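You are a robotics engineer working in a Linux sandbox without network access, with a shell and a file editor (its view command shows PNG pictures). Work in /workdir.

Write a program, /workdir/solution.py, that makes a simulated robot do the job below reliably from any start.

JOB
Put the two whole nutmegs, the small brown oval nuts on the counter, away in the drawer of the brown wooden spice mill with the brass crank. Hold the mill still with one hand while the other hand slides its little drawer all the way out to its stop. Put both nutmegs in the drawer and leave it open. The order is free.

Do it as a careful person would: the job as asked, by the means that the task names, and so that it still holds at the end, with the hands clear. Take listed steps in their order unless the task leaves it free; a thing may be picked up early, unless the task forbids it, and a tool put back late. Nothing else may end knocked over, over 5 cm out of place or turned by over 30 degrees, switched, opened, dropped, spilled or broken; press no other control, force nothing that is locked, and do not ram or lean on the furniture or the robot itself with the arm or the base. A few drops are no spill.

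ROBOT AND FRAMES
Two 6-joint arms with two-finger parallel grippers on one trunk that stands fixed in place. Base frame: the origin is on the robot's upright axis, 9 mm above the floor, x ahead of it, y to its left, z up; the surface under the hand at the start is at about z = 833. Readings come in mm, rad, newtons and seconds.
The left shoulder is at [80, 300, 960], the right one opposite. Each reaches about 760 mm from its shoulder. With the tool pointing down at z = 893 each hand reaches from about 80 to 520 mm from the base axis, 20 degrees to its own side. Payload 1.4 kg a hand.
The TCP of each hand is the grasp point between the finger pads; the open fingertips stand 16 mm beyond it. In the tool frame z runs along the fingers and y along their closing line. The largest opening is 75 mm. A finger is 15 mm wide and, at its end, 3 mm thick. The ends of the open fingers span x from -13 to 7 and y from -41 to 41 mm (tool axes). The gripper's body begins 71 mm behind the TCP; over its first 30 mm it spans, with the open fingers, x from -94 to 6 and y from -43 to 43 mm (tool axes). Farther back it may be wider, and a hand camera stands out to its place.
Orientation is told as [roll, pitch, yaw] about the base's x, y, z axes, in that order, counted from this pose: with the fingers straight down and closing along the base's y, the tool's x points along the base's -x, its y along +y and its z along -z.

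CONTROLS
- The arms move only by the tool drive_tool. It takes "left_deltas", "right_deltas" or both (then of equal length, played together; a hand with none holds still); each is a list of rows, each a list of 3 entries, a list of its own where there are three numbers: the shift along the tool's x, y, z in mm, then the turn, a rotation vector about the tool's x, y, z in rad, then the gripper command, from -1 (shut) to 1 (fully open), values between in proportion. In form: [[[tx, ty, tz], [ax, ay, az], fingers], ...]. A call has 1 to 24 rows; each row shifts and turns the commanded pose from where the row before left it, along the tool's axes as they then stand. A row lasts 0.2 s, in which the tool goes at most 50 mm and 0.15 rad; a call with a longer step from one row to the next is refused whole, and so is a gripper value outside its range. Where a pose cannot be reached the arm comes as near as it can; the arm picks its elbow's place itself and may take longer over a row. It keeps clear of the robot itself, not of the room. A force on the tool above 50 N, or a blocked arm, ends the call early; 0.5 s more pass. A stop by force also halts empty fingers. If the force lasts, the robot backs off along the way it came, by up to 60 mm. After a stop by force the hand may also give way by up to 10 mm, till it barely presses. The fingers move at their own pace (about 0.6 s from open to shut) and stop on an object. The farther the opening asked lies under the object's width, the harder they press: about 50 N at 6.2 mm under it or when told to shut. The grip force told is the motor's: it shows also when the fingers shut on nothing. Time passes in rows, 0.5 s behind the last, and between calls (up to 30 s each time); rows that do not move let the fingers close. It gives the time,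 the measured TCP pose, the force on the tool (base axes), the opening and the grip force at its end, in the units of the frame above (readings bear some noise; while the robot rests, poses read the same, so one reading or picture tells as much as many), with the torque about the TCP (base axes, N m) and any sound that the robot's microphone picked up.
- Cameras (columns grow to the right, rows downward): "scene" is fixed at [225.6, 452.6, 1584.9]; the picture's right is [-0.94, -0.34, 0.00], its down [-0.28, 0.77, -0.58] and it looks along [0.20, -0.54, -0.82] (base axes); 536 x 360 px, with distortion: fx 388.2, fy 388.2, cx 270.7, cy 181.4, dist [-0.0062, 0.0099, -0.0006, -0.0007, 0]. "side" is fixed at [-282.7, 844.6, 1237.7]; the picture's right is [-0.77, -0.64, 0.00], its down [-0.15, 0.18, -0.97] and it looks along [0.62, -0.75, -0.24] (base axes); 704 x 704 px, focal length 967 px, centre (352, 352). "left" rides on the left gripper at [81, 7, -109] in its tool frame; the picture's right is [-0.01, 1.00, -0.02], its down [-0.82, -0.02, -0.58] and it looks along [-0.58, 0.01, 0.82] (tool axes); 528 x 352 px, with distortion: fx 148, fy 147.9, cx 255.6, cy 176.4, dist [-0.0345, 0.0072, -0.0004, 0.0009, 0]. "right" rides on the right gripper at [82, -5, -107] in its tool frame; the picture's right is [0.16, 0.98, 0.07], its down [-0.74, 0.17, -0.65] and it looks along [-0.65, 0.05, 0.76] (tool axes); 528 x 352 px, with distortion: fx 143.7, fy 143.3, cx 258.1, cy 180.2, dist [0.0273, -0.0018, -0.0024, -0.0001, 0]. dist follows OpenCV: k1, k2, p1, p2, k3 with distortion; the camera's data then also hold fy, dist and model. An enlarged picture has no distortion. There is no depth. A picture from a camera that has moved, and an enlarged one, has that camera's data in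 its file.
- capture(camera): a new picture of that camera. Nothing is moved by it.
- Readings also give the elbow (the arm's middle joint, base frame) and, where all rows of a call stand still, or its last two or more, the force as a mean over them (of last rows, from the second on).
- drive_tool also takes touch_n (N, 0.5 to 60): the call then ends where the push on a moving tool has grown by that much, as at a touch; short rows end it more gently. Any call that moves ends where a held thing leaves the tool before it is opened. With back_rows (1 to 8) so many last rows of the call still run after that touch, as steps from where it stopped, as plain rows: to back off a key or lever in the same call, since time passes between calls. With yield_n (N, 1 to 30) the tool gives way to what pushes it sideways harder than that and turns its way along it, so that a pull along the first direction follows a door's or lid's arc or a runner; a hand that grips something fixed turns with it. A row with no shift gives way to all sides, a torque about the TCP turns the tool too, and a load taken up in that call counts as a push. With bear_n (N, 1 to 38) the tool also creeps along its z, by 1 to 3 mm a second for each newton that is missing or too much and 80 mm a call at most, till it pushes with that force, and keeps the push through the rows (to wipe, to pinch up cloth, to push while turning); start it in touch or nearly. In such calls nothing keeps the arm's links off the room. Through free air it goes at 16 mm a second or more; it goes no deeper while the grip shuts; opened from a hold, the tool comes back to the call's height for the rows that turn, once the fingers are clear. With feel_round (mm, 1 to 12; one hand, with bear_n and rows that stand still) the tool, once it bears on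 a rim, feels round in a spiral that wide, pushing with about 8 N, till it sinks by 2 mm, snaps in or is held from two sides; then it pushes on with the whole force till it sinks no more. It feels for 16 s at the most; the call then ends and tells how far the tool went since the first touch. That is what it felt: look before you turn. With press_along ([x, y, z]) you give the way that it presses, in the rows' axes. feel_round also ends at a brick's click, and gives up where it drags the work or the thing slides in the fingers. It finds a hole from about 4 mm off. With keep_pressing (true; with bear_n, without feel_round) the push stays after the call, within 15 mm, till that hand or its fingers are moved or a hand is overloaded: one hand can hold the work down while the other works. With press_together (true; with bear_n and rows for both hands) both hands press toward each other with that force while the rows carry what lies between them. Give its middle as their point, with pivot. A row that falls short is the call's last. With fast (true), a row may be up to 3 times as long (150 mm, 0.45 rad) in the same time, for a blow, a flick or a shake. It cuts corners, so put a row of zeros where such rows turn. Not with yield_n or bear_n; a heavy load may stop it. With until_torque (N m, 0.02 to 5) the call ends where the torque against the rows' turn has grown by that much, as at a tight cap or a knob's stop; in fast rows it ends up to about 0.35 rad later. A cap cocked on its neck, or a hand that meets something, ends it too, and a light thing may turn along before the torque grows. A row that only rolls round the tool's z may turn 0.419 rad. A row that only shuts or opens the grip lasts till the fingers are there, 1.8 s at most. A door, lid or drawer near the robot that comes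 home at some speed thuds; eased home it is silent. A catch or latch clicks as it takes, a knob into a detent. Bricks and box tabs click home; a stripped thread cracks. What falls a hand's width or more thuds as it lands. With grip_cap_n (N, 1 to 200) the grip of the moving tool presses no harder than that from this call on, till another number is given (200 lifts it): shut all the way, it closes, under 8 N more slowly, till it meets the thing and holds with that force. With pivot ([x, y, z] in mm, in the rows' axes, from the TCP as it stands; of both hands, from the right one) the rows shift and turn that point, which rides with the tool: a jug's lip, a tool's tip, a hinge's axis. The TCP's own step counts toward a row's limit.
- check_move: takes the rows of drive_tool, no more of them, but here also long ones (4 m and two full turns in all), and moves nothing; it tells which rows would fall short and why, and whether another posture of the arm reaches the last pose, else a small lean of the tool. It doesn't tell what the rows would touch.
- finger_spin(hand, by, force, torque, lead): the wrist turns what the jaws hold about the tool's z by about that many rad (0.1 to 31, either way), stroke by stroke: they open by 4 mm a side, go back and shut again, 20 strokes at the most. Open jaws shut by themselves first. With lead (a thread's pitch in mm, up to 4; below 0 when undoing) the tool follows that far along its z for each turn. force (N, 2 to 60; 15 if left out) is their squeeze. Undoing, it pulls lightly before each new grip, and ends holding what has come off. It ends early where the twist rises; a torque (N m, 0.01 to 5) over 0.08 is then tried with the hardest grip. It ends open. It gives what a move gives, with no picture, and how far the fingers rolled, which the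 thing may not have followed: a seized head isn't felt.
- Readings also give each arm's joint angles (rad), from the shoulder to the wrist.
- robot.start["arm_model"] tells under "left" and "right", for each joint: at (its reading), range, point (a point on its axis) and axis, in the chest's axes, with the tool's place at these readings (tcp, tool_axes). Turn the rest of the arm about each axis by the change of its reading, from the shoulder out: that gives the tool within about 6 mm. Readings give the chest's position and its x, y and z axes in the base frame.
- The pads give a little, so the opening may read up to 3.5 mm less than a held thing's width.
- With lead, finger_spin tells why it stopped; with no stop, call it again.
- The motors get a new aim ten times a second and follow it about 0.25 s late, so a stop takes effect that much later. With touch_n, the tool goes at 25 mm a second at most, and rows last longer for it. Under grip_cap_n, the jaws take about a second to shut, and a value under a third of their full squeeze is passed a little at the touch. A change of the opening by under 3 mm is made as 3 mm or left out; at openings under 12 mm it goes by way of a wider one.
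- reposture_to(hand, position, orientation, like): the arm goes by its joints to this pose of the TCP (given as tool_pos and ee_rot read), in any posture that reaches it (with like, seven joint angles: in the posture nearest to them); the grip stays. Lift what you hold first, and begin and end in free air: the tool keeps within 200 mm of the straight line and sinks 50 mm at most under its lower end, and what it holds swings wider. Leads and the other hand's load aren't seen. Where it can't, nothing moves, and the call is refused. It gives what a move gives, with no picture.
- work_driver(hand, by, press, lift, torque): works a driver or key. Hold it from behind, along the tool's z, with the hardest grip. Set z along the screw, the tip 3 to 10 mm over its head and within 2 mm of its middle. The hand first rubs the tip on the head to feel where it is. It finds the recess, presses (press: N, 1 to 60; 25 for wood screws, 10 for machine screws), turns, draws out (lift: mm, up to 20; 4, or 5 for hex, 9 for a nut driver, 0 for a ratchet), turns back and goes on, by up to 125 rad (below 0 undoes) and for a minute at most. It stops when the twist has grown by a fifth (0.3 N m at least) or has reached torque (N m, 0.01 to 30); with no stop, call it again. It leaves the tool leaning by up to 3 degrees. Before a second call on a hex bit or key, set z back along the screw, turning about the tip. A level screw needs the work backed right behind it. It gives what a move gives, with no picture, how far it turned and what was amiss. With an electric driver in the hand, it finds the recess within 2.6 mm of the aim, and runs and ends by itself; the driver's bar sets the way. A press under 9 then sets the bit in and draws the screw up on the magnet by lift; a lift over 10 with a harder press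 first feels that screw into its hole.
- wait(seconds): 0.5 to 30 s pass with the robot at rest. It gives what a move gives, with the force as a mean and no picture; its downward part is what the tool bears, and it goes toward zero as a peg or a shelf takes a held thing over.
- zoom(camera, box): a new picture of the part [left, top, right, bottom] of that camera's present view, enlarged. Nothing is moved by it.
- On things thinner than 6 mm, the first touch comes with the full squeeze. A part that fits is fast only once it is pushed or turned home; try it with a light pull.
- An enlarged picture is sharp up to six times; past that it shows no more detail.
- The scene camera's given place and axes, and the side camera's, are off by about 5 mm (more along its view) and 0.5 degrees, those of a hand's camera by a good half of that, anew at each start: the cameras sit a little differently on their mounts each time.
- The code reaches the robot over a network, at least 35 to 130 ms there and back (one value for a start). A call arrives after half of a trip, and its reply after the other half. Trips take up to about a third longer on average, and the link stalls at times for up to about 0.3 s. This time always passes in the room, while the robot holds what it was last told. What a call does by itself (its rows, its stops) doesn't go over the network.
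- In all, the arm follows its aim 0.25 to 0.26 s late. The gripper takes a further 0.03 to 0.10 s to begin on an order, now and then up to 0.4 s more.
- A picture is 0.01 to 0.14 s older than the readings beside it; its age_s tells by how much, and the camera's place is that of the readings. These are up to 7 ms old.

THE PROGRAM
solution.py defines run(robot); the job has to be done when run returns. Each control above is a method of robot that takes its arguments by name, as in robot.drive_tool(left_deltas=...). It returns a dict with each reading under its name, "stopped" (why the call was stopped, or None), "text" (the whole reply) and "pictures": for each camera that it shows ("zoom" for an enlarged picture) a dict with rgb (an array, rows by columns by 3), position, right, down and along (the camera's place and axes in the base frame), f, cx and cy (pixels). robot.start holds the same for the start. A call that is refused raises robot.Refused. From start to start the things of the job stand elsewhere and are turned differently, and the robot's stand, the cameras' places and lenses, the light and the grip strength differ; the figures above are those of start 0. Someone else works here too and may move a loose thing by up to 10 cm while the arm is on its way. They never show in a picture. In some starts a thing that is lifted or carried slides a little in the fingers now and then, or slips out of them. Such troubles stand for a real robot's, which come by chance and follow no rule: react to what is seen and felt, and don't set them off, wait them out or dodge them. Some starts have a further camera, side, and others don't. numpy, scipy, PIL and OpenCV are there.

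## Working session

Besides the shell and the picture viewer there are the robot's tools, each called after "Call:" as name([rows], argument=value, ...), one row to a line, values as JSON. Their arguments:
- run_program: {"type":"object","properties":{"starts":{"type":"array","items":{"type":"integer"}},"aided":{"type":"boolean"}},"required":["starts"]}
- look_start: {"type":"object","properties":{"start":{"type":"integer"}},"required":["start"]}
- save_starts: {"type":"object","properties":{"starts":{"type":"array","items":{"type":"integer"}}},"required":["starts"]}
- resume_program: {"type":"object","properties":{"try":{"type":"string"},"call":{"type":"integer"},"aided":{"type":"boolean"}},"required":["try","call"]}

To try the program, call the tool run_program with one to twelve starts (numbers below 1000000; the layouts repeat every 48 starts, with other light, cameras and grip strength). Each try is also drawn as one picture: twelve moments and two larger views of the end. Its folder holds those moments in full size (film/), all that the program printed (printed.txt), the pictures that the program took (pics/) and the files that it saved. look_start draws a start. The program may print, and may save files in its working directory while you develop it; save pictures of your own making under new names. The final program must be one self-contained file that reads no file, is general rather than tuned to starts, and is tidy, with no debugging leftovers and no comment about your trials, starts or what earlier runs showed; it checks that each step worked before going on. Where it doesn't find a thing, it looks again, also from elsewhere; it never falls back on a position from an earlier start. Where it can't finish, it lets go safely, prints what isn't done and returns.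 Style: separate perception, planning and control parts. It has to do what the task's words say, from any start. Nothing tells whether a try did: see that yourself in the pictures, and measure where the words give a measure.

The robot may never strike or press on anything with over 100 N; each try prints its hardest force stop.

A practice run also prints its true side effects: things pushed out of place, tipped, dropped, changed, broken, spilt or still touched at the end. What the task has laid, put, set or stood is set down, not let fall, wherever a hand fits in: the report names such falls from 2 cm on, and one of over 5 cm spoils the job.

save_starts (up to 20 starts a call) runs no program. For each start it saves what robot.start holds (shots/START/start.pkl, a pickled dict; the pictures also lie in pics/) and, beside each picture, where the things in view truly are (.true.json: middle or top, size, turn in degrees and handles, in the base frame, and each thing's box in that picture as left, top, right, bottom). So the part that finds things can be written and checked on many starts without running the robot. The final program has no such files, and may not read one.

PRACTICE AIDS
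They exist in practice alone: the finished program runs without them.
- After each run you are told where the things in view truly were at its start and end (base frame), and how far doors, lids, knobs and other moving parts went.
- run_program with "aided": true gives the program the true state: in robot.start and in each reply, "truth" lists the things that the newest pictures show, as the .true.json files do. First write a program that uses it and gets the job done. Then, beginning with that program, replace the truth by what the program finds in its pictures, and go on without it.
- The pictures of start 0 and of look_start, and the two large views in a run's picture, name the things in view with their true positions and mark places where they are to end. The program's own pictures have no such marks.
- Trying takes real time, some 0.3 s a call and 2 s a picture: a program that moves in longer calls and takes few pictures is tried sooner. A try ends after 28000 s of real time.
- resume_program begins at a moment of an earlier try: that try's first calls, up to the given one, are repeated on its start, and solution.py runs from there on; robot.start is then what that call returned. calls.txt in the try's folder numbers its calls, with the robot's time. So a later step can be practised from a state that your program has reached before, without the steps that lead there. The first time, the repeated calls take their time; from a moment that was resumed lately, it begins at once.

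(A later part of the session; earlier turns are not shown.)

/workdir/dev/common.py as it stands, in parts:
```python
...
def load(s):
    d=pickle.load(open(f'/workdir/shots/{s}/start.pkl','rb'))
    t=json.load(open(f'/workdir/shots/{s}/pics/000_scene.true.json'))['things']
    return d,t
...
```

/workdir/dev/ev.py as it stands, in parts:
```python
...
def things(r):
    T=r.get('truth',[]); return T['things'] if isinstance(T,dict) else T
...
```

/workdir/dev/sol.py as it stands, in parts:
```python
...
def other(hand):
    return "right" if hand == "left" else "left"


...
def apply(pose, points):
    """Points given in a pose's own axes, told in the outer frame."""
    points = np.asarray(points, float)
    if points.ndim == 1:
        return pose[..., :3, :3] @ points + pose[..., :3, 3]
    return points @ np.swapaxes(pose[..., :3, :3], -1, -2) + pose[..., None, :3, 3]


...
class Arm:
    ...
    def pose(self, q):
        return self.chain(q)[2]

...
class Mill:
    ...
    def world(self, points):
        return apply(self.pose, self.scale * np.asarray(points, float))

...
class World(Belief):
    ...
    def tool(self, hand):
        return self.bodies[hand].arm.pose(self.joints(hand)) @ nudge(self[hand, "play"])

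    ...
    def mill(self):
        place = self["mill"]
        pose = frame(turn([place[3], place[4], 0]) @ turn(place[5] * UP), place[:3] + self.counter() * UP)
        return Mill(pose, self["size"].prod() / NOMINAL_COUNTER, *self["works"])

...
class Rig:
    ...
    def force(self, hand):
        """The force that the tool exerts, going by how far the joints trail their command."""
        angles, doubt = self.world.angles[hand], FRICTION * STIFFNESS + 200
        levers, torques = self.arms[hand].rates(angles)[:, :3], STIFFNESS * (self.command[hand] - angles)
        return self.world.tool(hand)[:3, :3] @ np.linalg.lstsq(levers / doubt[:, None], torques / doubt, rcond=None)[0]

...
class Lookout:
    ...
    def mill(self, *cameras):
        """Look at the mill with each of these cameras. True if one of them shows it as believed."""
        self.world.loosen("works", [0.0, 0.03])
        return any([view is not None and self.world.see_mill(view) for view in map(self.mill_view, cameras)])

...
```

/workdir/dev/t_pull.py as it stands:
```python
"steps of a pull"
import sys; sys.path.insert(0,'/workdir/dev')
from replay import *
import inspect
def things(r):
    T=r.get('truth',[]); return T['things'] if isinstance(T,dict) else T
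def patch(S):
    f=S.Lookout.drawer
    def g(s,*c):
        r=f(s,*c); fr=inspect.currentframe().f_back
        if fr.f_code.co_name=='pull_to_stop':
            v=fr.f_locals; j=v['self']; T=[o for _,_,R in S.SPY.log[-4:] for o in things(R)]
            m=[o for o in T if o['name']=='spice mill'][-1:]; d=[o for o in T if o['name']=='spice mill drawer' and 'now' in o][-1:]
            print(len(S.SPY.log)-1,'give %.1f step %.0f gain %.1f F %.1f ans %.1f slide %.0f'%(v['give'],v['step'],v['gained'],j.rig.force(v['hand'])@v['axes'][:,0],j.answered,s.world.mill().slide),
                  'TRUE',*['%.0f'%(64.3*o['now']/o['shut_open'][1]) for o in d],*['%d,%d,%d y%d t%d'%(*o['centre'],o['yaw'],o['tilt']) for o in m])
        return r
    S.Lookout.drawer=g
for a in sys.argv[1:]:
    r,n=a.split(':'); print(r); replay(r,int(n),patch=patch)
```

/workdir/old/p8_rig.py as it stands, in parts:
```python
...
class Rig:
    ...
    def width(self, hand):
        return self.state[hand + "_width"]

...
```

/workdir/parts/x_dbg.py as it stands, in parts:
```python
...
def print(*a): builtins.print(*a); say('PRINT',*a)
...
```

Call:
run_program(starts=[131,132,135,137,138,139,140,142,143,173,163,177], aided=true)

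```text
start 131: the program ran to its end; ended at 226 s after 171 calls; force stops 0; side effects: none; picture: runs/018_start131/film.png
truly, at the start (base frame, mm): spice mill middle [453.0, -233.0, 919.0], turned -84.0 degrees; spice mill drawer middle [434.0, -234.0, 874.0], slid to 0.0 (shut 0.0, open 65.0); nutmeg middle [511.0, 165.0, 857.0], turned -16.0 degrees; nutmeg middle [448.0, 34.0, 857.0], turned 61.0 degrees; spice mill crank middle [457.0, -278.0, 1012.0], turned to 0.0 degrees (shut 0.0, open 360.0); strawberry middle [574.0, -514.0, 865.0], turned -160.0 degrees; strawberry middle [560.0, -558.0, 865.0], turned 70.0 degrees; bag of nuts middle [523.0, 499.0, 941.0], turned -42.0 degrees; berry dish middle [605.0, -537.0, 860.0], turned 0.0 degrees; wide drawer cabinet top drawer middle [582.0, 285.0, 703.0], slid to 0.0 (shut 0.0, open 480.0); strawberry middle [601.0, -561.0, 867.0], turned 118.0 degrees; strawberry middle [622.0, -514.0, 867.0], turned -24.0 degrees; open-bay cabinet drawer middle [587.0, -312.0, 703.0], slid to 0.0 (shut 0.0, open 480.0); strawberry middle [644.0, -556.0, 864.0], turned 83.0 degrees; can of green beans middle [588.0, -96.0, 899.0], turned 100.0 degrees; blender speed dial middle [758.0, -398.0, 926.0], turned to 0.0 degrees (shut 0.0, open 120.0)
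truly, at the end (base frame, mm): spice mill middle [453.0, -232.0, 919.0], turned -85.0 degrees; spice mill drawer middle [370.0, -239.0, 874.0], slid to 64.6 (shut 0.0, open 65.0); nutmeg middle [360.0, -220.0, 875.0], turned -41.0 degrees; spice mill drawer top [383.0, -238.0, 865.0], turned -85.0 degrees; nutmeg middle [382.0, -238.0, 874.0], turned 22.0 degrees; spice mill crank middle [457.0, -277.0, 1012.0], turned to -0.0 degrees (shut 0.0, open 360.0); strawberry middle [574.0, -514.0, 865.0], turned -160.0 degrees; strawberry middle [560.0, -558.0, 865.0], turned 70.0 degrees
truly, parts that move: spice mill drawer slides from 0 (shut) to 65 (open) mm: 0 at the start, 0 to 64.6 on the way, 64.6 at the end; spice mill crank turns from 0 (shut) to 360 (open) degrees: 0 at the start, 0 to 0 on the way, -0 at the end; wide drawer cabinet top drawer slides from 0 (shut) to 480 (open) mm: 0 at the start, 0 to 0 on the way, 0 at the end; open-bay cabinet drawer slides from 0 (shut) to 480 (open) mm: 0 at the start, 0 to 0 on the way, 0 at the end; blender speed dial turns from 0 (shut) to 120 (open) degrees: 0 at the start, 0 to 0 on the way, 0 at the end; rice cooker cook button slides from 0 (shut) to 1 (open) mm: -0 at the start, -0 to -0 on the way, -0 at the end; blender jug beater turns from 0 (shut) to 360 (open) degrees: 0 at the start, 0 to 0 on the way, 0 at the end; wide drawer cabinet middle drawer slides from 0 (shut) to 480 (open) mm: 0 at the start, 0 to 0 on the way, 0 at the end

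start 132: the program ran to its end; ended at 222 s after 177 calls; force stops 0; side effects: none; picture: runs/018_start132/film.png
truly, at the start (base frame, mm): spice mill middle [477.0, -60.0, 935.0], turned -163.0 degrees; spice mill drawer middle [472.0, -41.0, 889.0], slid to 0.0 (shut 0.0, open 66.0); nutmeg middle [647.0, 32.0, 872.0], turned 121.0 degrees; spice mill drawer top [475.0, -55.0, 880.0], turned -163.0 degrees; nutmeg middle [620.0, -40.0, 872.0], turned -3.0 degrees; tomato puree carton middle [469.0, -343.0, 925.0], turned -38.0 degrees; lid middle [469.0, -343.0, 986.0], turned -38.0 degrees; bottle of tonic water middle [583.0, 225.0, 973.0], turned 13.0 degrees; bag of nuts middle [582.0, 483.0, 958.0], turned -45.0 degrees; wide drawer cabinet top drawer middle [629.0, 260.0, 715.0], slid to 0.0 (shut 0.0, open 489.0); spice mill crank middle [432.0, -73.0, 1030.0], turned to 0.0 degrees (shut 0.0, open 360.0); open-bay cabinet drawer middle [595.0, -348.0, 715.0], slid to 0.0 (shut 0.0, open 489.0); strawberry middle [570.0, -552.0, 880.0], turned -163.0 degrees; strawberry middle [552.0, -596.0, 880.0], turned 67.0 degrees; salt bottle middle [412.0, 683.0, 957.0], turned -113.0 degrees; olive oil bottle middle [274.0, 670.0, 990.0], turned -93.0 degrees
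truly, at the end (base frame, mm): spice mill middle [477.0, -58.0, 935.0], turned -162.0 degrees; spice mill drawer middle [451.0, 22.0, 889.0], slid to 65.4 (shut 0.0, open 66.0); nutmeg middle [462.0, 21.0, 888.0], turned 135.0 degrees; spice mill drawer top [455.0, 9.0, 880.0], turned -162.0 degrees; nutmeg middle [464.0, 41.0, 890.0], turned -11.0 degrees; lid middle [469.0, -343.0, 986.0], turned -38.0 degrees; tomato puree carton middle [469.0, -343.0, 925.0], turned -38.0 degrees; spice mill crank middle [433.0, -73.0, 1030.0], turned to -0.1 degrees (shut 0.0, open 360.0); olive oil bottle middle [274.0, 670.0, 990.0], turned -93.0 degrees; bottle of tonic water middle [583.0, 225.0, 973.0], turned 13.0 degrees; salt bottle middle [412.0, 683.0, 957.0], turned -113.0 degrees; bag of nuts middle [582.0, 483.0, 958.0], turned -45.0 degrees
truly, parts that move: spice mill drawer slides from 0 (shut) to 66 (open) mm: 0 at the start, 0 to 65.9 on the way, 65.4 at the end; wide drawer cabinet top drawer slides from 0 (shut) to 489 (open) mm: 0 at the start, 0 to 0 on the way, 0 at the end; spice mill crank turns from 0 (shut) to 360 (open) degrees: 0 at the start, -0.1 to 0 on the way, -0.1 at the end; open-bay cabinet drawer slides from 0 (shut) to 489 (open) mm: 0 at the start, 0 to 0 on the way, 0 at the end; rice cooker cook button slides from 0 (shut) to 1 (open) mm: -0 at the start, -0 to -0 on the way, -0 at the end

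start 135: the program ran to its end; ended at 327 s after 305 calls; force stops 0; side effects: none; picture: runs/018_start135/film.png
truly, at the start (base frame, mm): spice mill middle [653.0, -109.0, 1065.0], turned -106.0 degrees; spice mill drawer middle [631.0, -102.0, 1012.0], slid to 0.0 (shut 0.0, open 75.0); nutmeg middle [816.0, 228.0, 993.0], turned -62.0 degrees; nutmeg middle [688.0, 188.0, 993.0], turned 168.0 degrees; box of bandages middle [684.0, 399.0, 1034.0], turned 150.0 degrees; spice mill crank middle [638.0, -160.0, 1173.0], turned to -0.0 degrees (shut 0.0, open 360.0); can of almonds middle [772.0, -294.0, 1036.0], turned -57.0 degrees
truly, at the end (base frame, mm): spice mill middle [649.0, -102.0, 1065.0], turned -111.0 degrees; spice mill drawer middle [559.0, -68.0, 1012.0], slid to 75.0 (shut 0.0, open 75.0); nutmeg middle [816.0, 228.0, 993.0], turned -62.0 degrees; spice mill drawer top [573.0, -73.0, 1002.0], turned -111.0 degrees; nutmeg middle [578.0, -55.0, 1012.0], turned 138.0 degrees
truly, parts that move: spice mill drawer slides from 0 (shut) to 75 (open) mm: 0 at the start, 0 to 75 on the way, 75 at the end; spice mill crank turns from 0 (shut) to 360 (open) degrees: -0 at the start, -0 to -0 on the way, 0 at the end; open-bay cabinet drawer slides from 0 (shut) to 557 (open) mm: 0 at the start, 0 to 0 on the way, 0 at the end; wide drawer cabinet top drawer slides from 0 (shut) to 557 (open) mm: 0 at the start, 0 to 0 on the way, 0 at the end
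Setback: no hand can take a nutmeg to the drawer.
Setback: no hand can take a nutmeg to the drawer.
Setback: no hand can take a nutmeg to the drawer.
Setback: no hand can take a nutmeg to the drawer.
Setback: no hand can take a nutmeg to the drawer.
Setback: no hand can take a nutmeg to the drawer.
Setback: no hand can take a nutmeg to the drawer.
Not done: only 1 of the nutmegs went in.
Not done: the result was not checked.

start 137: the program ran to its end; ended at 420 s after 288 calls; force stops 0; side effects: none; picture: runs/018_start137/film.png
truly, at the start (base frame, mm): spice mill middle [520.0, 473.0, 1046.0], turned 38.0 degrees; spice mill drawer middle [534.0, 456.0, 994.0], slid to 0.0 (shut 0.0, open 74.0); nutmeg middle [279.0, 619.0, 975.0], turned 102.0 degrees; nutmeg middle [306.0, 658.0, 975.0], turned -121.0 degrees; baking powder tin middle [114.0, 712.0, 1031.0], turned 46.0 degrees; lid middle [114.0, 712.0, 1092.0], turned 46.0 degrees; spice mill crank middle [561.0, 506.0, 1153.0], turned to 0.0 degrees (shut 0.0, open 360.0)
truly, at the end (base frame, mm): spice mill middle [521.0, 480.0, 1046.0], turned 39.0 degrees; spice mill drawer middle [581.0, 405.0, 994.0], slid to 74.2 (shut 0.0, open 74.0); nutmeg middle [592.0, 426.0, 994.0], turned 178.0 degrees; spice mill drawer top [572.0, 417.0, 984.0], turned 39.0 degrees; nutmeg middle [575.0, 393.0, 994.0], turned -110.0 degrees; jar of turmeric middle [657.0, 198.0, 1018.0], turned 44.0 degrees
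truly, parts that move: spice mill drawer slides from 0 (shut) to 74 (open) mm: 0 at the start, 0 to 74.2 on the way, 74.2 at the end; spice mill crank turns from 0 (shut) to 360 (open) degrees: 0 at the start, 0 to 0.4 on the way, 0.4 at the end; rice cooker cook button slides from 0 (shut) to 2 (open) mm: -0 at the start, -0 to -0 on the way, -0 at the end; open-bay cabinet drawer slides from 0 (shut) to 552 (open) mm: 0 at the start, 0 to 0 on the way, 0 at the end; blender speed dial turns from 0 (shut) to 120 (open) degrees: 0 at the start, 0 to 0 on the way, 0 at the end; wide drawer cabinet top drawer slides from 0 (shut) to 552 (open) mm: 0 at the start, 0 to 0 on the way, 0 at the end

start 138: the program ran to its end; ended at 216 s after 171 calls; force stops 0; side effects: none; picture: runs/018_start138/film.png
truly, at the start (base frame, mm): spice mill middle [433.0, -160.0, 936.0], turned -134.0 degrees; spice mill drawer middle [419.0, -146.0, 889.0], slid to 0.0 (shut 0.0, open 67.0); nutmeg middle [536.0, 70.0, 872.0], turned -159.0 degrees; spice mill drawer top [429.0, -156.0, 880.0], turned -134.0 degrees; nutmeg middle [454.0, 16.0, 872.0], turned -19.0 degrees; box of green tea middle [486.0, 281.0, 918.0], turned 75.0 degrees; spice mill crank middle [400.0, -194.0, 1032.0], turned to 0.0 degrees (shut 0.0, open 360.0); bag of nuts middle [531.0, 507.0, 959.0], turned -43.0 degrees; open-bay cabinet drawer middle [581.0, -331.0, 713.0], slid to 0.0 (shut 0.0, open 495.0); wide drawer cabinet top drawer middle [588.0, 285.0, 713.0], slid to 0.0 (shut 0.0, open 495.0); strawberry middle [565.0, -538.0, 881.0], turned -161.0 degrees; strawberry middle [549.0, -583.0, 881.0], turned 69.0 degrees; berry dish middle [596.0, -563.0, 875.0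], turned -1.0 degrees; strawberry middle [614.0, -539.0, 882.0], turned -25.0 degrees; strawberry middle [592.0, -588.0, 882.0], turned 117.0 degrees; olive oil bottle middle [211.0, 683.0, 991.0], turned -91.0 degrees
truly, at the end (base frame, mm): spice mill middle [433.0, -160.0, 936.0], turned -134.0 degrees; spice mill drawer middle [371.0, -99.0, 889.0], slid to 66.6 (shut 0.0, open 67.0); nutmeg middle [358.0, -116.0, 889.0], turned 134.0 degrees; spice mill drawer top [381.0, -109.0, 880.0], turned -134.0 degrees; nutmeg middle [381.0, -107.0, 890.0], turned -31.0 degrees; spice mill crank middle [400.0, -193.0, 1032.0], turned to -0.0 degrees (shut 0.0, open 360.0); box of green tea middle [486.0, 281.0, 918.0], turned 75.0 degrees; olive oil bottle middle [211.0, 683.0, 991.0], turned -91.0 degrees; bag of nuts middle [531.0, 507.0, 959.0], turned -43.0 degrees; salt bottle middle [350.0, 702.0, 958.0], turned -111.0 degrees; strawberry middle [565.0, -538.0, 881.0], turned -161.0 degrees; strawberry middle [549.0, -583.0, 881.0], turned 69.0 degrees
truly, parts that move: spice mill drawer slides from 0 (shut) to 67 (open) mm: 0 at the start, 0 to 66.6 on the way, 66.6 at the end; spice mill crank turns from 0 (shut) to 360 (open) degrees: 0 at the start, 0 to 0 on the way, -0 at the end; open-bay cabinet drawer slides from 0 (shut) to 495 (open) mm: 0 at the start, 0 to 0 on the way, 0 at the end; wide drawer cabinet top drawer slides from 0 (shut) to 495 (open) mm: 0 at the start, 0 to 0 on the way, 0 at the end; rice cooker cook button slides from 0 (shut) to 1 (open) mm: -0 at the start, -0 to -0 on the way, -0 at the end

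start 139: the program ran to its end; ended at 290 s after 222 calls; force stops 0; side effects: none; picture: runs/018_start139/film.png
truly, at the start (base frame, mm): spice mill middle [458.0, 638.0, 1031.0], turned -72.0 degrees; spice mill drawer middle [438.0, 631.0, 980.0], slid to 0.0 (shut 0.0, open 73.0); nutmeg middle [58.0, 832.0, 962.0], turned 56.0 degrees; nutmeg middle [81.0, 665.0, 962.0], turned -148.0 degrees; spice mill crank middle [475.0, 589.0, 1137.0], turned to 0.0 degrees (shut 0.0, open 360.0); wide drawer cabinet top drawer middle [-118.0, 774.0, 787.0], slid to 0.0 (shut 0.0, open 543.0)
truly, at the end (base frame, mm): spice mill middle [459.0, 640.0, 1031.0], turned -71.0 degrees; spice mill drawer middle [370.0, 609.0, 980.0], slid to 72.9 (shut 0.0, open 73.0); nutmeg middle [368.0, 637.0, 981.0], turned -18.0 degrees; spice mill drawer top [384.0, 614.0, 970.0], turned -71.0 degrees; nutmeg middle [359.0, 605.0, 979.0], turned 114.0 degrees; spice mill crank middle [477.0, 591.0, 1137.0], turned to 0.9 degrees (shut 0.0, open 360.0)
truly, parts that move: spice mill drawer slides from 0 (shut) to 73 (open) mm: 0 at the start, 0 to 73 on the way, 72.9 at the end; spice mill crank turns from 0 (shut) to 360 (open) degrees: 0 at the start, 0 to 0.9 on the way, 0.9 at the end; wide drawer cabinet top drawer slides from 0 (shut) to 543 (open) mm: 0 at the start, 0 to 0 on the way, 0 at the end; rice cooker cook button slides from 0 (shut) to 2 (open) mm: -0 at the start, -0 to -0 on the way, -0 at the end; open-bay cabinet drawer slides from 0 (shut) to 543 (open) mm: 0 at the start, 0 to 0 on the way, 0 at the end; blender speed dial turns from 0 (shut) to 120 (open) degrees: 0 at the start, 0 to 0 on the way, 0 at the end

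start 140: the program ran to its end; ended at 315 s after 228 calls; force stops 0; side effects: none; picture: runs/018_start140/film.png
truly, at the start (base frame, mm): spice mill middle [618.0, -141.0, 1022.0], turned -59.0 degrees; spice mill drawer middle [600.0, -152.0, 971.0], slid to 0.0 (shut 0.0, open 73.0); nutmeg middle [553.0, 212.0, 952.0], turned -89.0 degrees; spice mill drawer top [612.0, -144.0, 961.0], turned -59.0 degrees; nutmeg middle [585.0, 238.0, 952.0], turned -98.0 degrees; bag of nuts middle [519.0, 695.0, 1047.0], turned -36.0 degrees; olive oil bottle middle [150.0, 844.0, 1082.0], turned -84.0 degrees; open-bay cabinet drawer middle [682.0, -205.0, 779.0], slid to 0.0 (shut 0.0, open 539.0); spice mill crank middle [645.0, -185.0, 1126.0], turned to 0.0 degrees (shut 0.0, open 360.0); salt bottle middle [298.0, 883.0, 1045.0], turned -104.0 degrees; strawberry middle [691.0, -431.0, 961.0], turned -154.0 degrees
truly, at the end (base frame, mm): spice mill middle [616.0, -142.0, 1022.0], turned -61.0 degrees; spice mill drawer middle [534.0, -187.0, 971.0], slid to 72.5 (shut 0.0, open 73.0); nutmeg middle [512.0, -175.0, 970.0], turned -81.0 degrees; spice mill drawer top [547.0, -179.0, 961.0], turned -61.0 degrees; nutmeg middle [529.0, -206.0, 971.0], turned -143.0 degrees
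truly, parts that move: spice mill drawer slides from 0 (shut) to 73 (open) mm: 0 at the start, 0 to 72.5 on the way, 72.5 at the end; open-bay cabinet drawer slides from 0 (shut) to 539 (open) mm: 0 at the start, 0 to 0 on the way, 0 at the end; spice mill crank turns from 0 (shut) to 360 (open) degrees: 0 at the start, 0 to 0 on the way, -0 at the end; blender speed dial turns from 0 (shut) to 120 (open) degrees: 0 at the start, 0 to 0 on the way, 0 at the end; rice cooker cook button slides from 0 (shut) to 2 (open) mm: -0 at the start, -0 to -0 on the way, -0 at the end; blender jug beater turns from 0 (shut) to 360 (open) degrees: 0 at the start, 0 to 0 on the way, 0 at the end; wide drawer cabinet top drawer slides from 0 (shut) to 539 (open) mm: 0 at the start, 0 to 0 on the way, 0 at the end

start 142: the program ran to its end; ended at 235 s after 176 calls; force stops 0; side effects: none; picture: runs/018_start142/film.png
truly, at the start (base frame, mm): spice mill middle [585.0, -161.0, 951.0], turned -52.0 degrees; spice mill drawer middle [569.0, -173.0, 904.0], slid to 0.0 (shut 0.0, open 67.0); nutmeg middle [598.0, 13.0, 887.0], turned -65.0 degrees; spice mill drawer top [580.0, -164.0, 895.0], turned -52.0 degrees; nutmeg middle [510.0, 39.0, 887.0], turned 174.0 degrees; wide drawer cabinet top drawer middle [602.0, 355.0, 728.0], slid to 0.0 (shut 0.0, open 495.0); strawberry middle [616.0, -469.0, 895.0], turned -158.0 degrees; open-bay cabinet drawer middle [623.0, -261.0, 728.0], slid to 0.0 (shut 0.0, open 495.0); bag of nuts middle [534.0, 575.0, 974.0], turned -40.0 degrees; spice mill crank middle [614.0, -198.0, 1047.0], turned to 0.0 degrees (shut 0.0, open 360.0); strawberry middle [602.0, -515.0, 895.0], turned 72.0 degrees; can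 of lentil soup middle [683.0, -345.0, 930.0], turned 48.0 degrees; berry dish middle [648.0, -492.0, 890.0], turned 2.0 degrees; strawberry middle [645.0, -517.0, 897.0], turned 120.0 degrees; strawberry middle [666.0, -468.0, 897.0], turned -22.0 degrees; jar of sauerkraut middle [694.0, 188.0, 940.0], turned -97.0 degrees
truly, at the end (base frame, mm): spice mill middle [588.0, -160.0, 951.0], turned -47.0 degrees; spice mill drawer middle [524.0, -218.0, 904.0], slid to 66.7 (shut 0.0, open 67.0); nutmeg middle [519.0, -233.0, 904.0], turned -71.0 degrees; spice mill drawer top [534.0, -209.0, 895.0], turned -47.0 degrees; nutmeg middle [533.0, -203.0, 904.0], turned 170.0 degrees; olive oil bottle middle [206.0, 736.0, 1006.0], turned -88.0 degrees; bag of nuts middle [534.0, 575.0, 974.0], turned -40.0 degrees; spice mill crank middle [620.0, -195.0, 1047.0], turned to 0.3 degrees (shut 0.0, open 360.0); strawberry middle [616.0, -469.0, 895.0], turned -158.0 degrees; strawberry middle [602.0, -515.0, 895.0], turned 72.0 degrees
truly, parts that move: spice mill drawer slides from 0 (shut) to 67 (open) mm: 0 at the start, 0 to 66.7 on the way, 66.7 at the end; wide drawer cabinet top drawer slides from 0 (shut) to 495 (open) mm: 0 at the start, 0 to 0 on the way, 0 at the end; open-bay cabinet drawer slides from 0 (shut) to 495 (open) mm: 0 at the start, 0 to 0 on the way, 0 at the end; spice mill crank turns from 0 (shut) to 360 (open) degrees: 0 at the start, 0 to 0.3 on the way, 0.3 at the end; rice cooker cook button slides from 0 (shut) to 1 (open) mm: -0 at the start, -0 to -0 on the way, -0 at the end; blender speed dial turns from 0 (shut) to 120 (open) degrees: 0 at the start, 0 to 0 on the way, 0 at the end

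start 143: the program ran to its end; ended at 797 s after 1036 calls; force stops 0; side effects: spice mill tipped; spice mill on the floor; spilled 4 ml or g; spice mill was pushed out of place; spice mill was dropped, not set down; something was spilt; picture: runs/018_start143/film.png
truly, at the start (base frame, mm): spice mill middle [535.0, -521.0, 1029.0], turned 64.0 degrees; spice mill drawer middle [555.0, -531.0, 978.0], slid to 0.0 (shut 0.0, open 73.0); nutmeg middle [602.0, -365.0, 959.0], turned -50.0 degrees; nutmeg middle [542.0, -261.0, 959.0], turned -69.0 degrees; bottle of iced tea middle [317.0, -609.0, 1072.0], turned -84.0 degrees; spice mill crank middle [557.0, -475.0, 1135.0], turned to 0.0 degrees (shut 0.0, open 360.0); open-bay cabinet drawer middle [416.0, -720.0, 784.0], slid to 0.0 (shut 0.0, open 544.0); strawberry middle [258.0, -885.0, 968.0], turned 160.0 degrees
truly, at the end (base frame, mm): spice mill middle [350.0, -167.0, 56.0], turned -18.0 degrees; spice mill drawer middle [325.0, -77.0, 59.0], slid to 56.1 (shut 0.0, open 73.0); nutmeg middle [602.0, -365.0, 959.0], turned -50.0 degrees; nutmeg middle [542.0, -261.0, 959.0], turned -69.0 degrees; bottle of iced tea middle [317.0, -609.0, 1072.0], turned -84.0 degrees; jar of sesame middle [601.0, -145.0, 1001.0], turned 5.0 degrees
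truly, parts that move: spice mill drawer slides from 0 (shut) to 73 (open) mm: 0 at the start, 0 to 73.2 on the way, 56.1 at the end; spice mill crank turns from 0 (shut) to 360 (open) degrees: 0 at the start, 0 to 0.5 on the way, 0.4 at the end; open-bay cabinet drawer slides from 0 (shut) to 544 (open) mm: 0 at the start, 0 to 0 on the way, 0 at the end; rice cooker cook button slides from 0 (shut) to 2 (open) mm: -0 at the start, -0 to -0 on the way, -0 at the end; blender speed dial turns from 0 (shut) to 120 (open) degrees: 0 at the start, 0 to 0 on the way, 0 at the end; blender jug beater turns from 0 (shut) to 360 (open) degrees: 0 at the start, 0 to 0 on the way, 0 at the end; wide drawer cabinet top drawer slides from 0 (shut) to 544 (open) mm: 0 at the start, 0 to 0 on the way, 0 at the end
Setback: stopped in row 9 (right hand): the held thing left the tool; the commanded pose is now the measured one.
Setback: the spice mill is not to be seen.
Setback: the spice mill is not to be seen.
Setback: the spice mill is not to be seen.
Setback: the spice mill is not to be seen.
Setback: the spice mill is not to be seen.
Setback: the spice mill is not to be seen.
Setback: the spice mill is not to be seen.
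Setback: the spice mill is not to be seen.
Setback: the spice mill is not to be seen.
Setback: the spice mill is not to be seen.
Setback: the right hand does not see what it reaches for.
Setback: the spice mill is not to be seen.
Setback: the spice mill is not to be seen.
Setback: the spice mill is not to be seen.
Setback: the spice mill is not to be seen.
Setback: the spice mill is not to be seen.
Setback: the spice mill is not to be seen.
Setback: the spice mill is not to be seen.
Setback: the spice mill is not to be seen.
Not done: only 0 of the nutmegs went in.
Not done: the mill is not back in its place.
Not done: the result was not checked.

start 173: the program ran to its end; ended at 340 s after 312 calls; force stops 0; side effects: none; picture: runs/018_start173/film.png
truly, at the start (base frame, mm): spice mill middle [522.0, -154.0, 962.0], turned -144.0 degrees; spice mill drawer middle [511.0, -138.0, 915.0], slid to 0.0 (shut 0.0, open 67.0); nutmeg middle [704.0, 129.0, 897.0], turned 129.0 degrees; spice mill drawer top [519.0, -149.0, 905.0], turned -144.0 degrees; nutmeg middle [436.0, 230.0, 897.0], turned -70.0 degrees; can of green lentils middle [545.0, 174.0, 945.0], turned 74.0 degrees; slice of bread middle [427.0, -700.0, 909.0]; strawberry middle [543.0, -469.0, 906.0], turned 65.0 degrees; strawberry middle [562.0, -424.0, 906.0], turned -165.0 degrees; strawberry middle [586.0, -476.0, 907.0], turned 113.0 degrees; spice mill crank middle [483.0, -182.0, 1059.0], turned to 0.0 degrees (shut 0.0, open 360.0); berry dish middle [592.0, -451.0, 900.0], turned -5.0 degrees; bottle of fish sauce middle [613.0, 45.0, 984.0], turned 108.0 degrees; strawberry middle [612.0, -429.0, 907.0], turned -29.0 degrees; slice of bread middle [418.0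, -815.0, 909.0]; bread board middle [418.0, -814.0, 895.0], turned -5.0 degrees
truly, at the end (base frame, mm): spice mill middle [522.0, -154.0, 962.0], turned -145.0 degrees; spice mill drawer middle [472.0, -83.0, 915.0], slid to 67.5 (shut 0.0, open 67.0); nutmeg middle [704.0, 129.0, 897.0], turned 129.0 degrees; spice mill drawer top [480.0, -94.0, 905.0], turned -145.0 degrees; nutmeg middle [485.0, -87.0, 914.0], turned 129.0 degrees; spice mill crank middle [483.0, -182.0, 1059.0], turned to -0.0 degrees (shut 0.0, open 360.0); can of green lentils middle [545.0, 174.0, 945.0], turned 74.0 degrees; strawberry middle [543.0, -469.0, 906.0], turned 65.0 degrees; strawberry middle [562.0, -424.0, 906.0], turned -165.0 degrees; strawberry middle [586.0, -476.0, 907.0], turned 113.0 degrees; berry dish middle [592.0, -451.0, 900.0], turned -5.0 degrees; strawberry middle [612.0, -429.0, 907.0], turned -29.0 degrees; slice of bread middle [427.0, -700.0, 909.0]
truly, parts that move: spice mill drawer slides from 0 (shut) to 67 (open) mm: 0 at the start, 0 to 67.5 on the way, 67.5 at the end; spice mill crank turns from 0 (shut) to 360 (open) degrees: 0 at the start, 0 to 0 on the way, -0 at the end; blender speed dial turns from 0 (shut) to 120 (open) degrees: 0 at the start, 0 to 0 on the way, 0 at the end; open-bay cabinet drawer slides from 0 (shut) to 501 (open) mm: 0 at the start, 0 to 0 on the way, 0 at the end; rice cooker cook button slides from 0 (shut) to 1 (open) mm: -0 at the start, -0 to -0 on the way, -0 at the end; wide drawer cabinet top drawer slides from 0 (shut) to 501 (open) mm: 0 at the start, 0 to 0 on the way, 0 at the end
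Setback: no hand can take a nutmeg to the drawer.
Setback: the nutmeg is not between the fingers.
Setback: no hand can take a nutmeg to the drawer.
Setback: no hand can take a nutmeg to the drawer.
Setback: no hand can take a nutmeg to the drawer.
Setback: no hand can take a nutmeg to the drawer.
Setback: no hand can take a nutmeg to the drawer.
Not done: only 1 of the nutmegs went in.
Not done: the result was not checked.

start 163: the program ran to its end; ended at 377 s after 344 calls; force stops 0; side effects: none; picture: runs/018_start163/film.png
truly, at the start (base frame, mm): spice mill middle [639.0, -360.0, 1045.0], turned -141.0 degrees; spice mill drawer middle [625.0, -344.0, 993.0], slid to 0.0 (shut 0.0, open 74.0); nutmeg middle [694.0, 9.0, 974.0], turned 146.0 degrees; spice mill drawer top [635.0, -355.0, 983.0], turned -141.0 degrees; nutmeg middle [519.0, -148.0, 974.0], turned 34.0 degrees; olive oil bottle middle [276.0, 600.0, 1105.0], turned -86.0 degrees; bag of nuts middle [643.0, 433.0, 1070.0], turned -38.0 degrees; honey jar middle [558.0, -28.0, 1014.0], turned -24.0 degrees; salt bottle middle [428.0, 633.0, 1069.0], turned -106.0 degrees; spice mill crank middle [598.0, -393.0, 1150.0], turned to 0.0 degrees (shut 0.0, open 360.0); lid middle [558.0, -28.0, 1061.0], turned -24.0 degrees; wide drawer cabinet top drawer middle [726.0, 193.0, 798.0], slid to 0.0 (shut 0.0, open 547.0); box of cake mix middle [699.0, 186.0, 1061.0], turned -29.0 degrees
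truly, at the end (base frame, mm): spice mill middle [638.0, -353.0, 1045.0], turned -139.0 degrees; spice mill drawer middle [576.0, -281.0, 993.0], slid to 73.5 (shut 0.0, open 74.0); nutmeg middle [694.0, 9.0, 974.0], turned 146.0 degrees; spice mill drawer top [586.0, -293.0, 983.0], turned -139.0 degrees; nutmeg middle [594.0, -276.0, 993.0], turned -11.0 degrees; olive oil bottle middle [276.0, 600.0, 1105.0], turned -86.0 degrees; salt bottle middle [428.0, 633.0, 1069.0], turned -106.0 degrees; spice mill crank middle [599.0, -387.0, 1150.0], turned to 0.2 degrees (shut 0.0, open 360.0); wood utensil crock middle [351.0, 752.0, 1063.0], turned 4.0 degrees; bag of nuts middle [643.0, 433.0, 1070.0], turned -38.0 degrees
truly, parts that move: spice mill drawer slides from 0 (shut) to 74 (open) mm: 0 at the start, 0 to 73.6 on the way, 73.5 at the end; spice mill crank turns from 0 (shut) to 360 (open) degrees: 0 at the start, 0 to 0.2 on the way, 0.2 at the end; wide drawer cabinet top drawer slides from 0 (shut) to 547 (open) mm: 0 at the start, 0 to 0 on the way, 0 at the end; open-bay cabinet drawer slides from 0 (shut) to 547 (open) mm: 0 at the start, 0 to 0 on the way, 0 at the end; rice cooker cook button slides from 0 (shut) to 2 (open) mm: -0 at the start, -0 to -0 on the way, -0 at the end; blender speed dial turns from 0 (shut) to 120 (open) degrees: 0 at the start, 0 to 0 on the way, 0 at the end
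Setback: no hand can take a nutmeg to the drawer.
Setback: no hand can take a nutmeg to the drawer.
Setback: no hand can take a nutmeg to the drawer.
Setback: no hand can take a nutmeg to the drawer.
Setback: no hand can take a nutmeg to the drawer.
Setback: no hand can take a nutmeg to the drawer.
Setback: no hand can take a nutmeg to the drawer.
Not done: only 1 of the nutmegs went in.
Not done: the result was not checked.

start 177: the program ran to its end; ended at 294 s after 169 calls; force stops 0; side effects: none; picture: runs/018_start177/film.png
truly, at the start (base frame, mm): spice mill middle [514.0, -78.0, 1064.0], turned 179.0 degrees; spice mill drawer middle [514.0, -56.0, 1011.0], slid to 0.0 (shut 0.0, open 75.0); nutmeg middle [674.0, 66.0, 992.0], turned 79.0 degrees; spice mill drawer top [514.0, -71.0, 1001.0], turned 179.0 degrees; nutmeg middle [590.0, 225.0, 992.0], turned 98.0 degrees; bag of nuts middle [571.0, 670.0, 1090.0], turned -36.0 degrees; spice mill crank middle [461.0, -77.0, 1172.0], turned to 0.0 degrees (shut 0.0, open 360.0); salt bottle middle [344.0, 865.0, 1088.0], turned -104.0 degrees; open-bay cabinet drawer middle [733.0, -258.0, 814.0], slid to 0.0 (shut 0.0, open 556.0)
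truly, at the end (base frame, mm): spice mill middle [515.0, -76.0, 1064.0], turned 179.0 degrees; spice mill drawer middle [515.0, -54.0, 1011.0], slid to 0.0 (shut 0.0, open 75.0); nutmeg middle [674.0, 66.0, 992.0], turned 79.0 degrees; spice mill drawer top [515.0, -69.0, 1001.0], turned 179.0 degrees; nutmeg middle [590.0, 225.0, 992.0], turned 98.0 degrees; spice mill crank middle [462.0, -75.0, 1172.0], turned to -0.4 degrees (shut 0.0, open 360.0)
truly, parts that move: spice mill drawer slides from 0 (shut) to 75 (open) mm: 0 at the start, 0 to 0 on the way, 0 at the end; spice mill crank turns from 0 (shut) to 360 (open) degrees: 0 at the start, -0.4 to 0 on the way, -0.4 at the end; open-bay cabinet drawer slides from 0 (shut) to 556 (open) mm: 0 at the start, 0 to 0 on the way, 0 at the end; rice cooker cook button slides from 0 (shut) to 2 (open) mm: -0 at the start, -0 to -0 on the way, -0 at the end; open-bay cabinet left door turns from 0 (shut) to 100 (open) degrees: 0 at the start, 0 to 0 on the way, 0 at the end
Setback: the right hand stays 16 mm short of its aim.
Setback: reposture_to was refused (it found no way there; nothing moved).
Setback: the right arm finds no free way.
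Setback: the right arm finds no free way.
Setback: the right arm finds no free way.
Setback: the right arm finds no free way.
Setback: the right arm finds no free way.
Setback: the right arm finds no free way.
Setback: the right arm finds no free way.
Not done: the drawer is not out to its stop.
Not done: only 0 of the nutmegs went in.
Not done: the result was not checked.
```

```bash
cd /workdir; python dev/ev.py 018 | cut -c1-330; cat > dev/t_slip.py <<'E'
"the mill's true pose in the holding hand over a try"
import sys,pickle,numpy as np
from ev import things
from scipy.spatial.transform import Rotation as Ro
np.set_printoptions(precision=0,suppress=True)
for a in sys.argv[1:]:
    log=pickle.load(open('/workdir/runs/%s/log.pkl'%a.replace('_','_start'),'rb')); out=[]; last=None
    for i,(n,k,R) in enumerate(log):
        if n!='drive_tool': continue
        m=[o for o in things(R) if o['name']=='spice mill']
        for h in 'left','right':
            if h+'_deltas' in k and m and (2<R[h+'_width']<12 or R['stopped']):
                o=m[0]; a_=np.radians(o['yaw']-90); M=Ro.from_euler('z',a_).as_matrix(); p=M.T@(np.array(R[h+'_tool_pos'])-o['centre'])
                out.append('%d t%d w%.1f g%d %s T%d%s'%(i,R['t'],R[h+'_width'],R[h+'_grip_force'],','.join('%d'%x for x in p),o['tilt'],' STOP' if R['stopped'] else ''))
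                if R['stopped']: print(a,'\n  '.join(out[-14:]))
E
python dev/t_slip.py 018_143 016_99 016_110 | head -48
```

```text
018_131 L35: survey7 take33 pull44(drawer 64) rel87 pick92 set106(fall 11) pick123 set145(fall 14) | #171 END t 221.2 cpu 47
018_132 L36: survey7 take33 pull42(drawer 65) rel89 pick94 set107(fall 13) pick125 set150(fall 17) | #177 END t 217.0 cpu 47
018_135 L39: survey7 take33 pull44(mill@44 8mm -5°, drawer 75) rel115 pick120 set140(fall 18) BACK159 survey168 BACK180 survey189 BACK201 survey210 BACK222 survey231 BACK243 survey252 BACK264 survey273 BACK285 survey294 | #158 Setback: no hand can take a nutmeg to the drawer. #179 Setback: no hand can take a nutmeg to the drawer
018_137 L41: survey7 take34(mill@45 2mm +2°) LIFT47 down69 pull81(drawer 74) LIFT135 down152 rel164 pick169 set182(fall 13) pick199 set213(fall 1) take230(mill@239 2mm -2°) LIFT241 down261 rel271 | #288 END t 416.8 cpu 114
018_138 L42: survey7 take33 pull44(drawer 66) rel89 pick94 set116(fall 10) pick132 set145(fall 17) | #171 END t 210.5 cpu 40
018_139 L43: survey7 take37 LIFT49 pull71(drawer 72, mill@84 8mm +0°) LIFT117 down136 rel144 pick149 set167(fall 10) pick183 set199(fall 2) | #222 END t 286.0 cpu 45
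018_140 L44: survey7 take33 pull43(drawer 72) rel103 pick108 set121(fall 1) pick129 set143(fall 16) pick159 set174(fall 1) pick185 set199(fall 11) | #228 END t 308.6 cpu 48
018_142 L46: survey7 take33(mill@43 3mm +5°) pull45(drawer 66) rel92 pick97 set110(fall 9) pick127 set148(fall 16) | #176 END t 228.8 cpu 43
018_143 L47: survey7 take32 LIFT42 pull66(mill@76 19mm +14° tilt+6, drawer 73) LIFT144(drawer -17) BACK145(mill@145 164mm -138° tilt+19) rel172 BACK201 BACK250 BACK299 BACK348 BACK397 BACK446 BACK495 BACK544 BACK593 take642 BACK644 BACK694 BACK743 BACK792 BACK841 BACK890 BACK939 BACK988 | #144 Setback: stopped in row 9 (right ha
018_163 L19: survey7 take37 LIFT51 down72 pull80(drawer 73) LIFT131 down151 rel165 pick170 set183(fall 15) BACK198 survey207 BACK219 survey228 BACK240 survey249 BACK261 survey270 BACK282 survey291 BACK303 survey312 BACK324 survey333 | #197 Setback: no hand can take a nutmeg to the drawer. #218 Setback: no hand can take a nutmeg 
018_173 L29: survey7 take37 pull51(drawer 67) rel110 pick115 set129(fall 2) BACK146 survey155 pick167(BOTTLE OF FISH SAUCE@168 23mm -1°) BACK186 survey196 BACK208 survey217 BACK229 survey238 BACK250 survey259 BACK271 survey280 BACK292 survey301 | #145 Setback: no hand can take a nutmeg to the drawer. #185 Setback: the nutmeg is 
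018_177 L33: survey7 take37 LIFT49 down68 pull79 BACK91 BACK92 BACK100 BACK105 BACK110 BACK115 BACK120 BACK125 LIFT130 down152 rel164 | #90 Setback: the right hand stays 16 mm short of its aim. #91 Setback: reposture_to was refused (it found no way there; nothing moved). #99 Setback: the right arm finds no free way. #104 Setback
018_143 61 t90 w5.5 g53 -25,-31,57 T1
  62 t90 w5.5 g52 -25,-32,57 T1
  78 t108 w5.4 g53 -27,-34,56 T1
  83 t112 w5.3 g52 -30,-33,57 T4
  88 t117 w5.0 g53 -39,-32,55 T11
  97 t126 w2.9 g53 -56,-26,56 T24
  102 t132 w2.9 g53 -56,-26,56 T23
  119 t144 w2.9 g52 -55,-25,58 T21
  128 t152 w2.9 g52 -54,-25,58 T21
  130 t156 w2.9 g52 -53,-25,59 T20
  132 t160 w2.9 g52 -52,-25,61 T19
  134 t164 w2.9 g52 -50,-24,61 T18
  137 t169 w3.8 g53 -31,-29,75 T7
  144 t178 w0.0 g40 28,-239,1036 T74 STOP
016_99 43 t73 w4.8 g53 12,-44,53 T0
  45 t78 w4.8 g52 12,-43,58 T2
  46 t80 w4.8 g52 9,-42,59 T4
  50 t82 w4.8 g52 12,-44,59 T1
  51 t84 w4.8 g53 12,-44,59 T1
  55 t87 w4.8 g52 11,-43,57 T1
  56 t88 w4.8 g53 11,-43,57 T1
  57 t90 w4.8 g53 12,-40,56 T1
  58 t91 w4.8 g53 11,-40,56 T1
  59 t93 w0.0 g40 24,-36,179 T0 STOP
016_110 39 t69 w5.3 g56 41,-9,62 T0
  41 t74 w4.8 g56 42,-8,67 T1
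  42 t76 w0.0 g43 32,1,184 T0 STOP
016_110 99 t150 w5.8 g57 43,2,61 T0
  100 t153 w5.8 g57 42,1,60 T1
  101 t154 w5.8 g57 42,1,60 T1
  102 t156 w5.8 g57 42,2,60 T1
  103 t157 w5.8 g57 41,2,60 T1
  119 t177 w5.8 g57 39,2,60 T1
  124 t182 w5.8 g56 39,2,61 T1
  133 t191 w6.0 g57 39,1,60 T1
  136 t194 w6.0 g57 39,2,60 T1
  139 t197 w6.5 g57 37,3,62 T2
  142 t200 w7.0 g56 36,3,62 T3
  145 t204 w7.4 g57 35,4,64 T4
  148 t208 w7.9 g56 33,6,64 T6
  151 t211 w6.7 g57 28,11,66 T13 STOP
```

```bash
cd /workdir && cat > /tmp/e.py <<'E'
s=open('/workdir/dev/t_pull.py').read()
s=s.replace("""                  'TRUE',""","""                  tau(S,j,v['hand']),'TRUE',""").replace("def patch(S):","""def tau(S,j,h):
    w=j.world; m=w.mill(); T=w.tool(S.other(h)); F=j.rig.force(h); K=m.world(S.KNOB+[m.slide,0,0]); n=T[:3,1]@m.pose[:3,:3]
    return 'Fm %d,%d,%d'%tuple(F@m.pose[:3,:3])+' n %.1f,%.1f,%.1f tn %.2f w%.1f'%(*n,np.cross(K-S.apply(T,[-4,0,5]),F)@T[:3,1]/1000,w.width[S.other(h)])
def patch(S):""")
open('/workdir/dev/t_pull.py','w').write(s)
E
python /tmp/e.py; (python dev/t_pull.py 018_143:112 018_135:80 017_124:96 > /tmp/c1 &  python dev/t_pull.py 017_136:102 018_139:100 016_115:105; wait; cat /tmp/c1) | sed 's/give //; s/step /s/; s/gain /g/'
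```

```text
017_136
87 3.3 s12 g3.0 F 3.1 ans 3.0 slide 18 Fm 3,0,0 n -0.6,-0.7,0.5 tn 0.25 w7.2 TRUE 0 339,370,1105 y-43 t1
90 3.3 s17 g2.8 F 9.4 ans 8.5 slide 21 Fm 9,3,0 n -0.6,-0.7,0.5 tn 0.79 w7.3 TRUE 0 341,361,1103 y-44 t2
93 3.2 s17 g8.2 F 14.7 ans 14.3 slide 25 Fm 14,5,0 n -0.6,-0.6,0.5 tn 1.22 w8.2 TRUE 3 345,361,1105 y-43 t5
96 3.0 s27 g24.0 F 14.8 ans 14.3 slide 20 Fm 14,4,0 n -0.6,-0.6,0.6 tn 1.14 w8.7 TRUE 20 345,359,1106 y-40 t7
99 2.9 s28 g21.9 F 15.6 ans 15.9 slide 39 Fm 15,3,0 n -0.6,-0.6,0.6 tn 1.23 w9.5 TRUE 33 344,359,1108 y-37 t10
102 2.9 s26 g21.9 F 15.7 ans 15.9 slide 49 Fm 15,2,-2 n -0.5,-0.5,0.7 tn 1.13 w10.3 TRUE 47 344,356,1107 y-36 t13
018_139
88 3.6 s13 g13.4 F 4.5 ans 3.9 slide 12 Fm 4,2,1 n -0.6,-0.6,0.5 tn 0.34 w4.4 TRUE 10 435,372,1077 y-58 t0
93 3.7 s28 g29.3 F 6.0 ans 5.5 slide 37 Fm 5,3,1 n -0.6,-0.6,0.5 tn 0.55 w4.4 TRUE 37 439,373,1080 y-58 t1
98 3.7 s28 g29.7 F 6.5 ans 7.4 slide 64 Fm 6,4,1 n -0.6,-0.6,0.5 tn 0.70 w4.4 TRUE 64 444,375,1083 y-58 t2
016_115
86 3.5 s12 g12.9 F 3.8 ans 3.8 slide 11 Fm 3,-2,0 n 0.8,-0.1,-0.6 tn -0.04 w7.0 TRUE 8 549,-299,1045 y-111 t0
90 3.5 s28 g27.8 F 4.0 ans 3.8 slide 35 Fm 4,-2,0 n 0.8,-0.1,-0.6 tn 0.00 w7.0 TRUE 33 549,-299,1045 y-111 t0
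92 3.5 s28 g27.2 F 4.3 ans 3.8 slide 57 Fm 4,-2,1 n 0.8,-0.1,-0.6 tn 0.04 w7.0 TRUE 57 549,-299,1045 y-111 t0
96 3.5 s7 g7.8 F 3.6 ans 3.8 slide 64 Fm 3,-2,1 n 0.8,-0.1,-0.6 tn 0.05 w7.0 TRUE 63 549,-299,1045 y-111 t0
101 3.5 s5 g2.5 F 8.9 ans 8.7 slide 65 Fm 8,-5,2 n 0.8,-0.1,-0.6 tn 0.11 w7.2 TRUE 64 549,-299,1045 y-111 t0
104 3.5 s5 g1.4 F 13.2 ans 13.2 slide 63 Fm 13,-8,3 n 0.8,-0.1,-0.6 tn 0.17 w7.2 TRUE 64 550,-299,1045 y-111 t0
018_143
81 7.7 s27 g7.5 F 2.9 ans 3.0 slide 5 Fm 2,0,0 n 0.5,0.7,0.5 tn -0.21 w5.4 TRUE 0 358,-256,1075 y124 t1
86 7.5 s28 g7.6 F 5.7 ans 5.8 slide 11 Fm 5,1,0 n 0.5,0.7,0.5 tn -0.35 w5.3 TRUE 0 357,-252,1072 y123 t4
91 7.6 s28 g19.2 F 7.5 ans 7.8 slide 0 Fm 7,5,0 n 0.5,0.7,0.5 tn -0.06 w5.0 TRUE 0 359,-243,1069 y118 t11
95 7.9 s28 g20.1 F 7.7 ans 7.8 slide 17 Fm 7,4,-3 n 0.6,0.7,0.5 tn 0.06 w4.4 TRUE 0 371,-236,1072 y116 t21
100 8.2 s28 g9.8 F 9.4 ans 9.3 slide 3 Fm 9,3,-3 n 0.6,0.6,0.5 tn -0.22 w2.9 TRUE 1 378,-236,1070 y119 t24
105 8.3 s28 g17.5 F 11.0 ans 11.2 slide 16 Fm 11,4,-2 n 0.6,0.6,0.5 tn -0.19 w2.9 TRUE 16 374,-238,1065 y119 t23
109 8.5 s28 g28.3 F 11.1 ans 11.2 slide 43 Fm 11,1,-2 n 0.6,0.6,0.5 tn -0.45 w2.9 TRUE 43 371,-239,1062 y120 t22
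018_135
57 3.3 s12 g3.3 F 7.3 ans 4.3 slide 0 Fm 7,-3,1 n 0.8,-0.3,-0.5 tn 0.13 w7.6 TRUE 0 652,-109,1065 y-106 t0
62 3.2 s18 g12.5 F 11.6 ans 8.5 slide 10 Fm 11,-5,2 n 0.8,-0.3,-0.5 tn 0.23 w7.6 TRUE 10 652,-109,1065 y-106 t0
67 3.2 s28 g24.9 F 12.8 ans 9.8 slide 26 Fm 12,-5,3 n 0.8,-0.3,-0.5 tn 0.33 w7.6 TRUE 31 652,-109,1065 y-106 t0
71 3.3 s28 g28.4 F 11.7 ans 9.8 slide 50 Fm 11,-5,3 n 0.8,-0.3,-0.5 tn 0.42 w7.6 TRUE 55 652,-108,1065 y-106 t0
75 3.4 s15 g11.1 F 12.7 ans 9.8 slide 60 Fm 12,-5,3 n 0.8,-0.3,-0.5 tn 0.50 w7.6 TRUE 64 652,-108,1065 y-106 t0
79 3.4 s5 g1.0 F 13.9 ans 9.8 slide 59 Fm 14,-5,4 n 0.8,-0.3,-0.5 tn 0.54 w7.6 TRUE 64 652,-107,1065 y-107 t0
017_124
79 8.4 s28 g9.0 F 4.0 ans 4.0 slide 4 Fm 3,-6,1 n 0.3,0.8,0.5 tn -1.03 w4.8 TRUE 0 425,314,1101 y41 t1
82 8.3 s28 g7.0 F 7.4 ans 7.5 slide 9 Fm 7,-7,1 n 0.3,0.8,0.5 tn -1.54 w4.6 TRUE 0 422,315,1098 y39 t3
86 8.2 s28 g12.0 F 9.8 ans 9.9 slide 14 Fm 10,-5,0 n 0.3,0.9,0.5 tn -1.61 w4.0 TRUE 4 420,317,1095 y36 t5
88 7.6 s28 g17.1 F 9.7 ans 9.9 slide 17 Fm 9,-2,0 n 0.3,0.9,0.5 tn -1.24 w3.6 TRUE 15 421,315,1095 y34 t6
91 7.7 s28 g28.7 F 10.7 ans 11.4 slide 43 Fm 10,-4,0 n 0.3,0.9,0.5 tn -1.61 w3.4 TRUE 37 421,318,1094 y34 t8
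93 7.9 s23 g24.6 F 10.5 ans 11.4 slide 64 Fm 10,-5,0 n 0.2,0.9,0.5 tn -1.75 w3.4 TRUE 58 420,319,1093 y35 t8
96 7.9 s9 g7.3 F 10.7 ans 11.4 slide 63 Fm 10,-6,0 n 0.2,0.9,0.5 tn -1.75 w3.4 TRUE 64 420,319,1093 y35 t9
```

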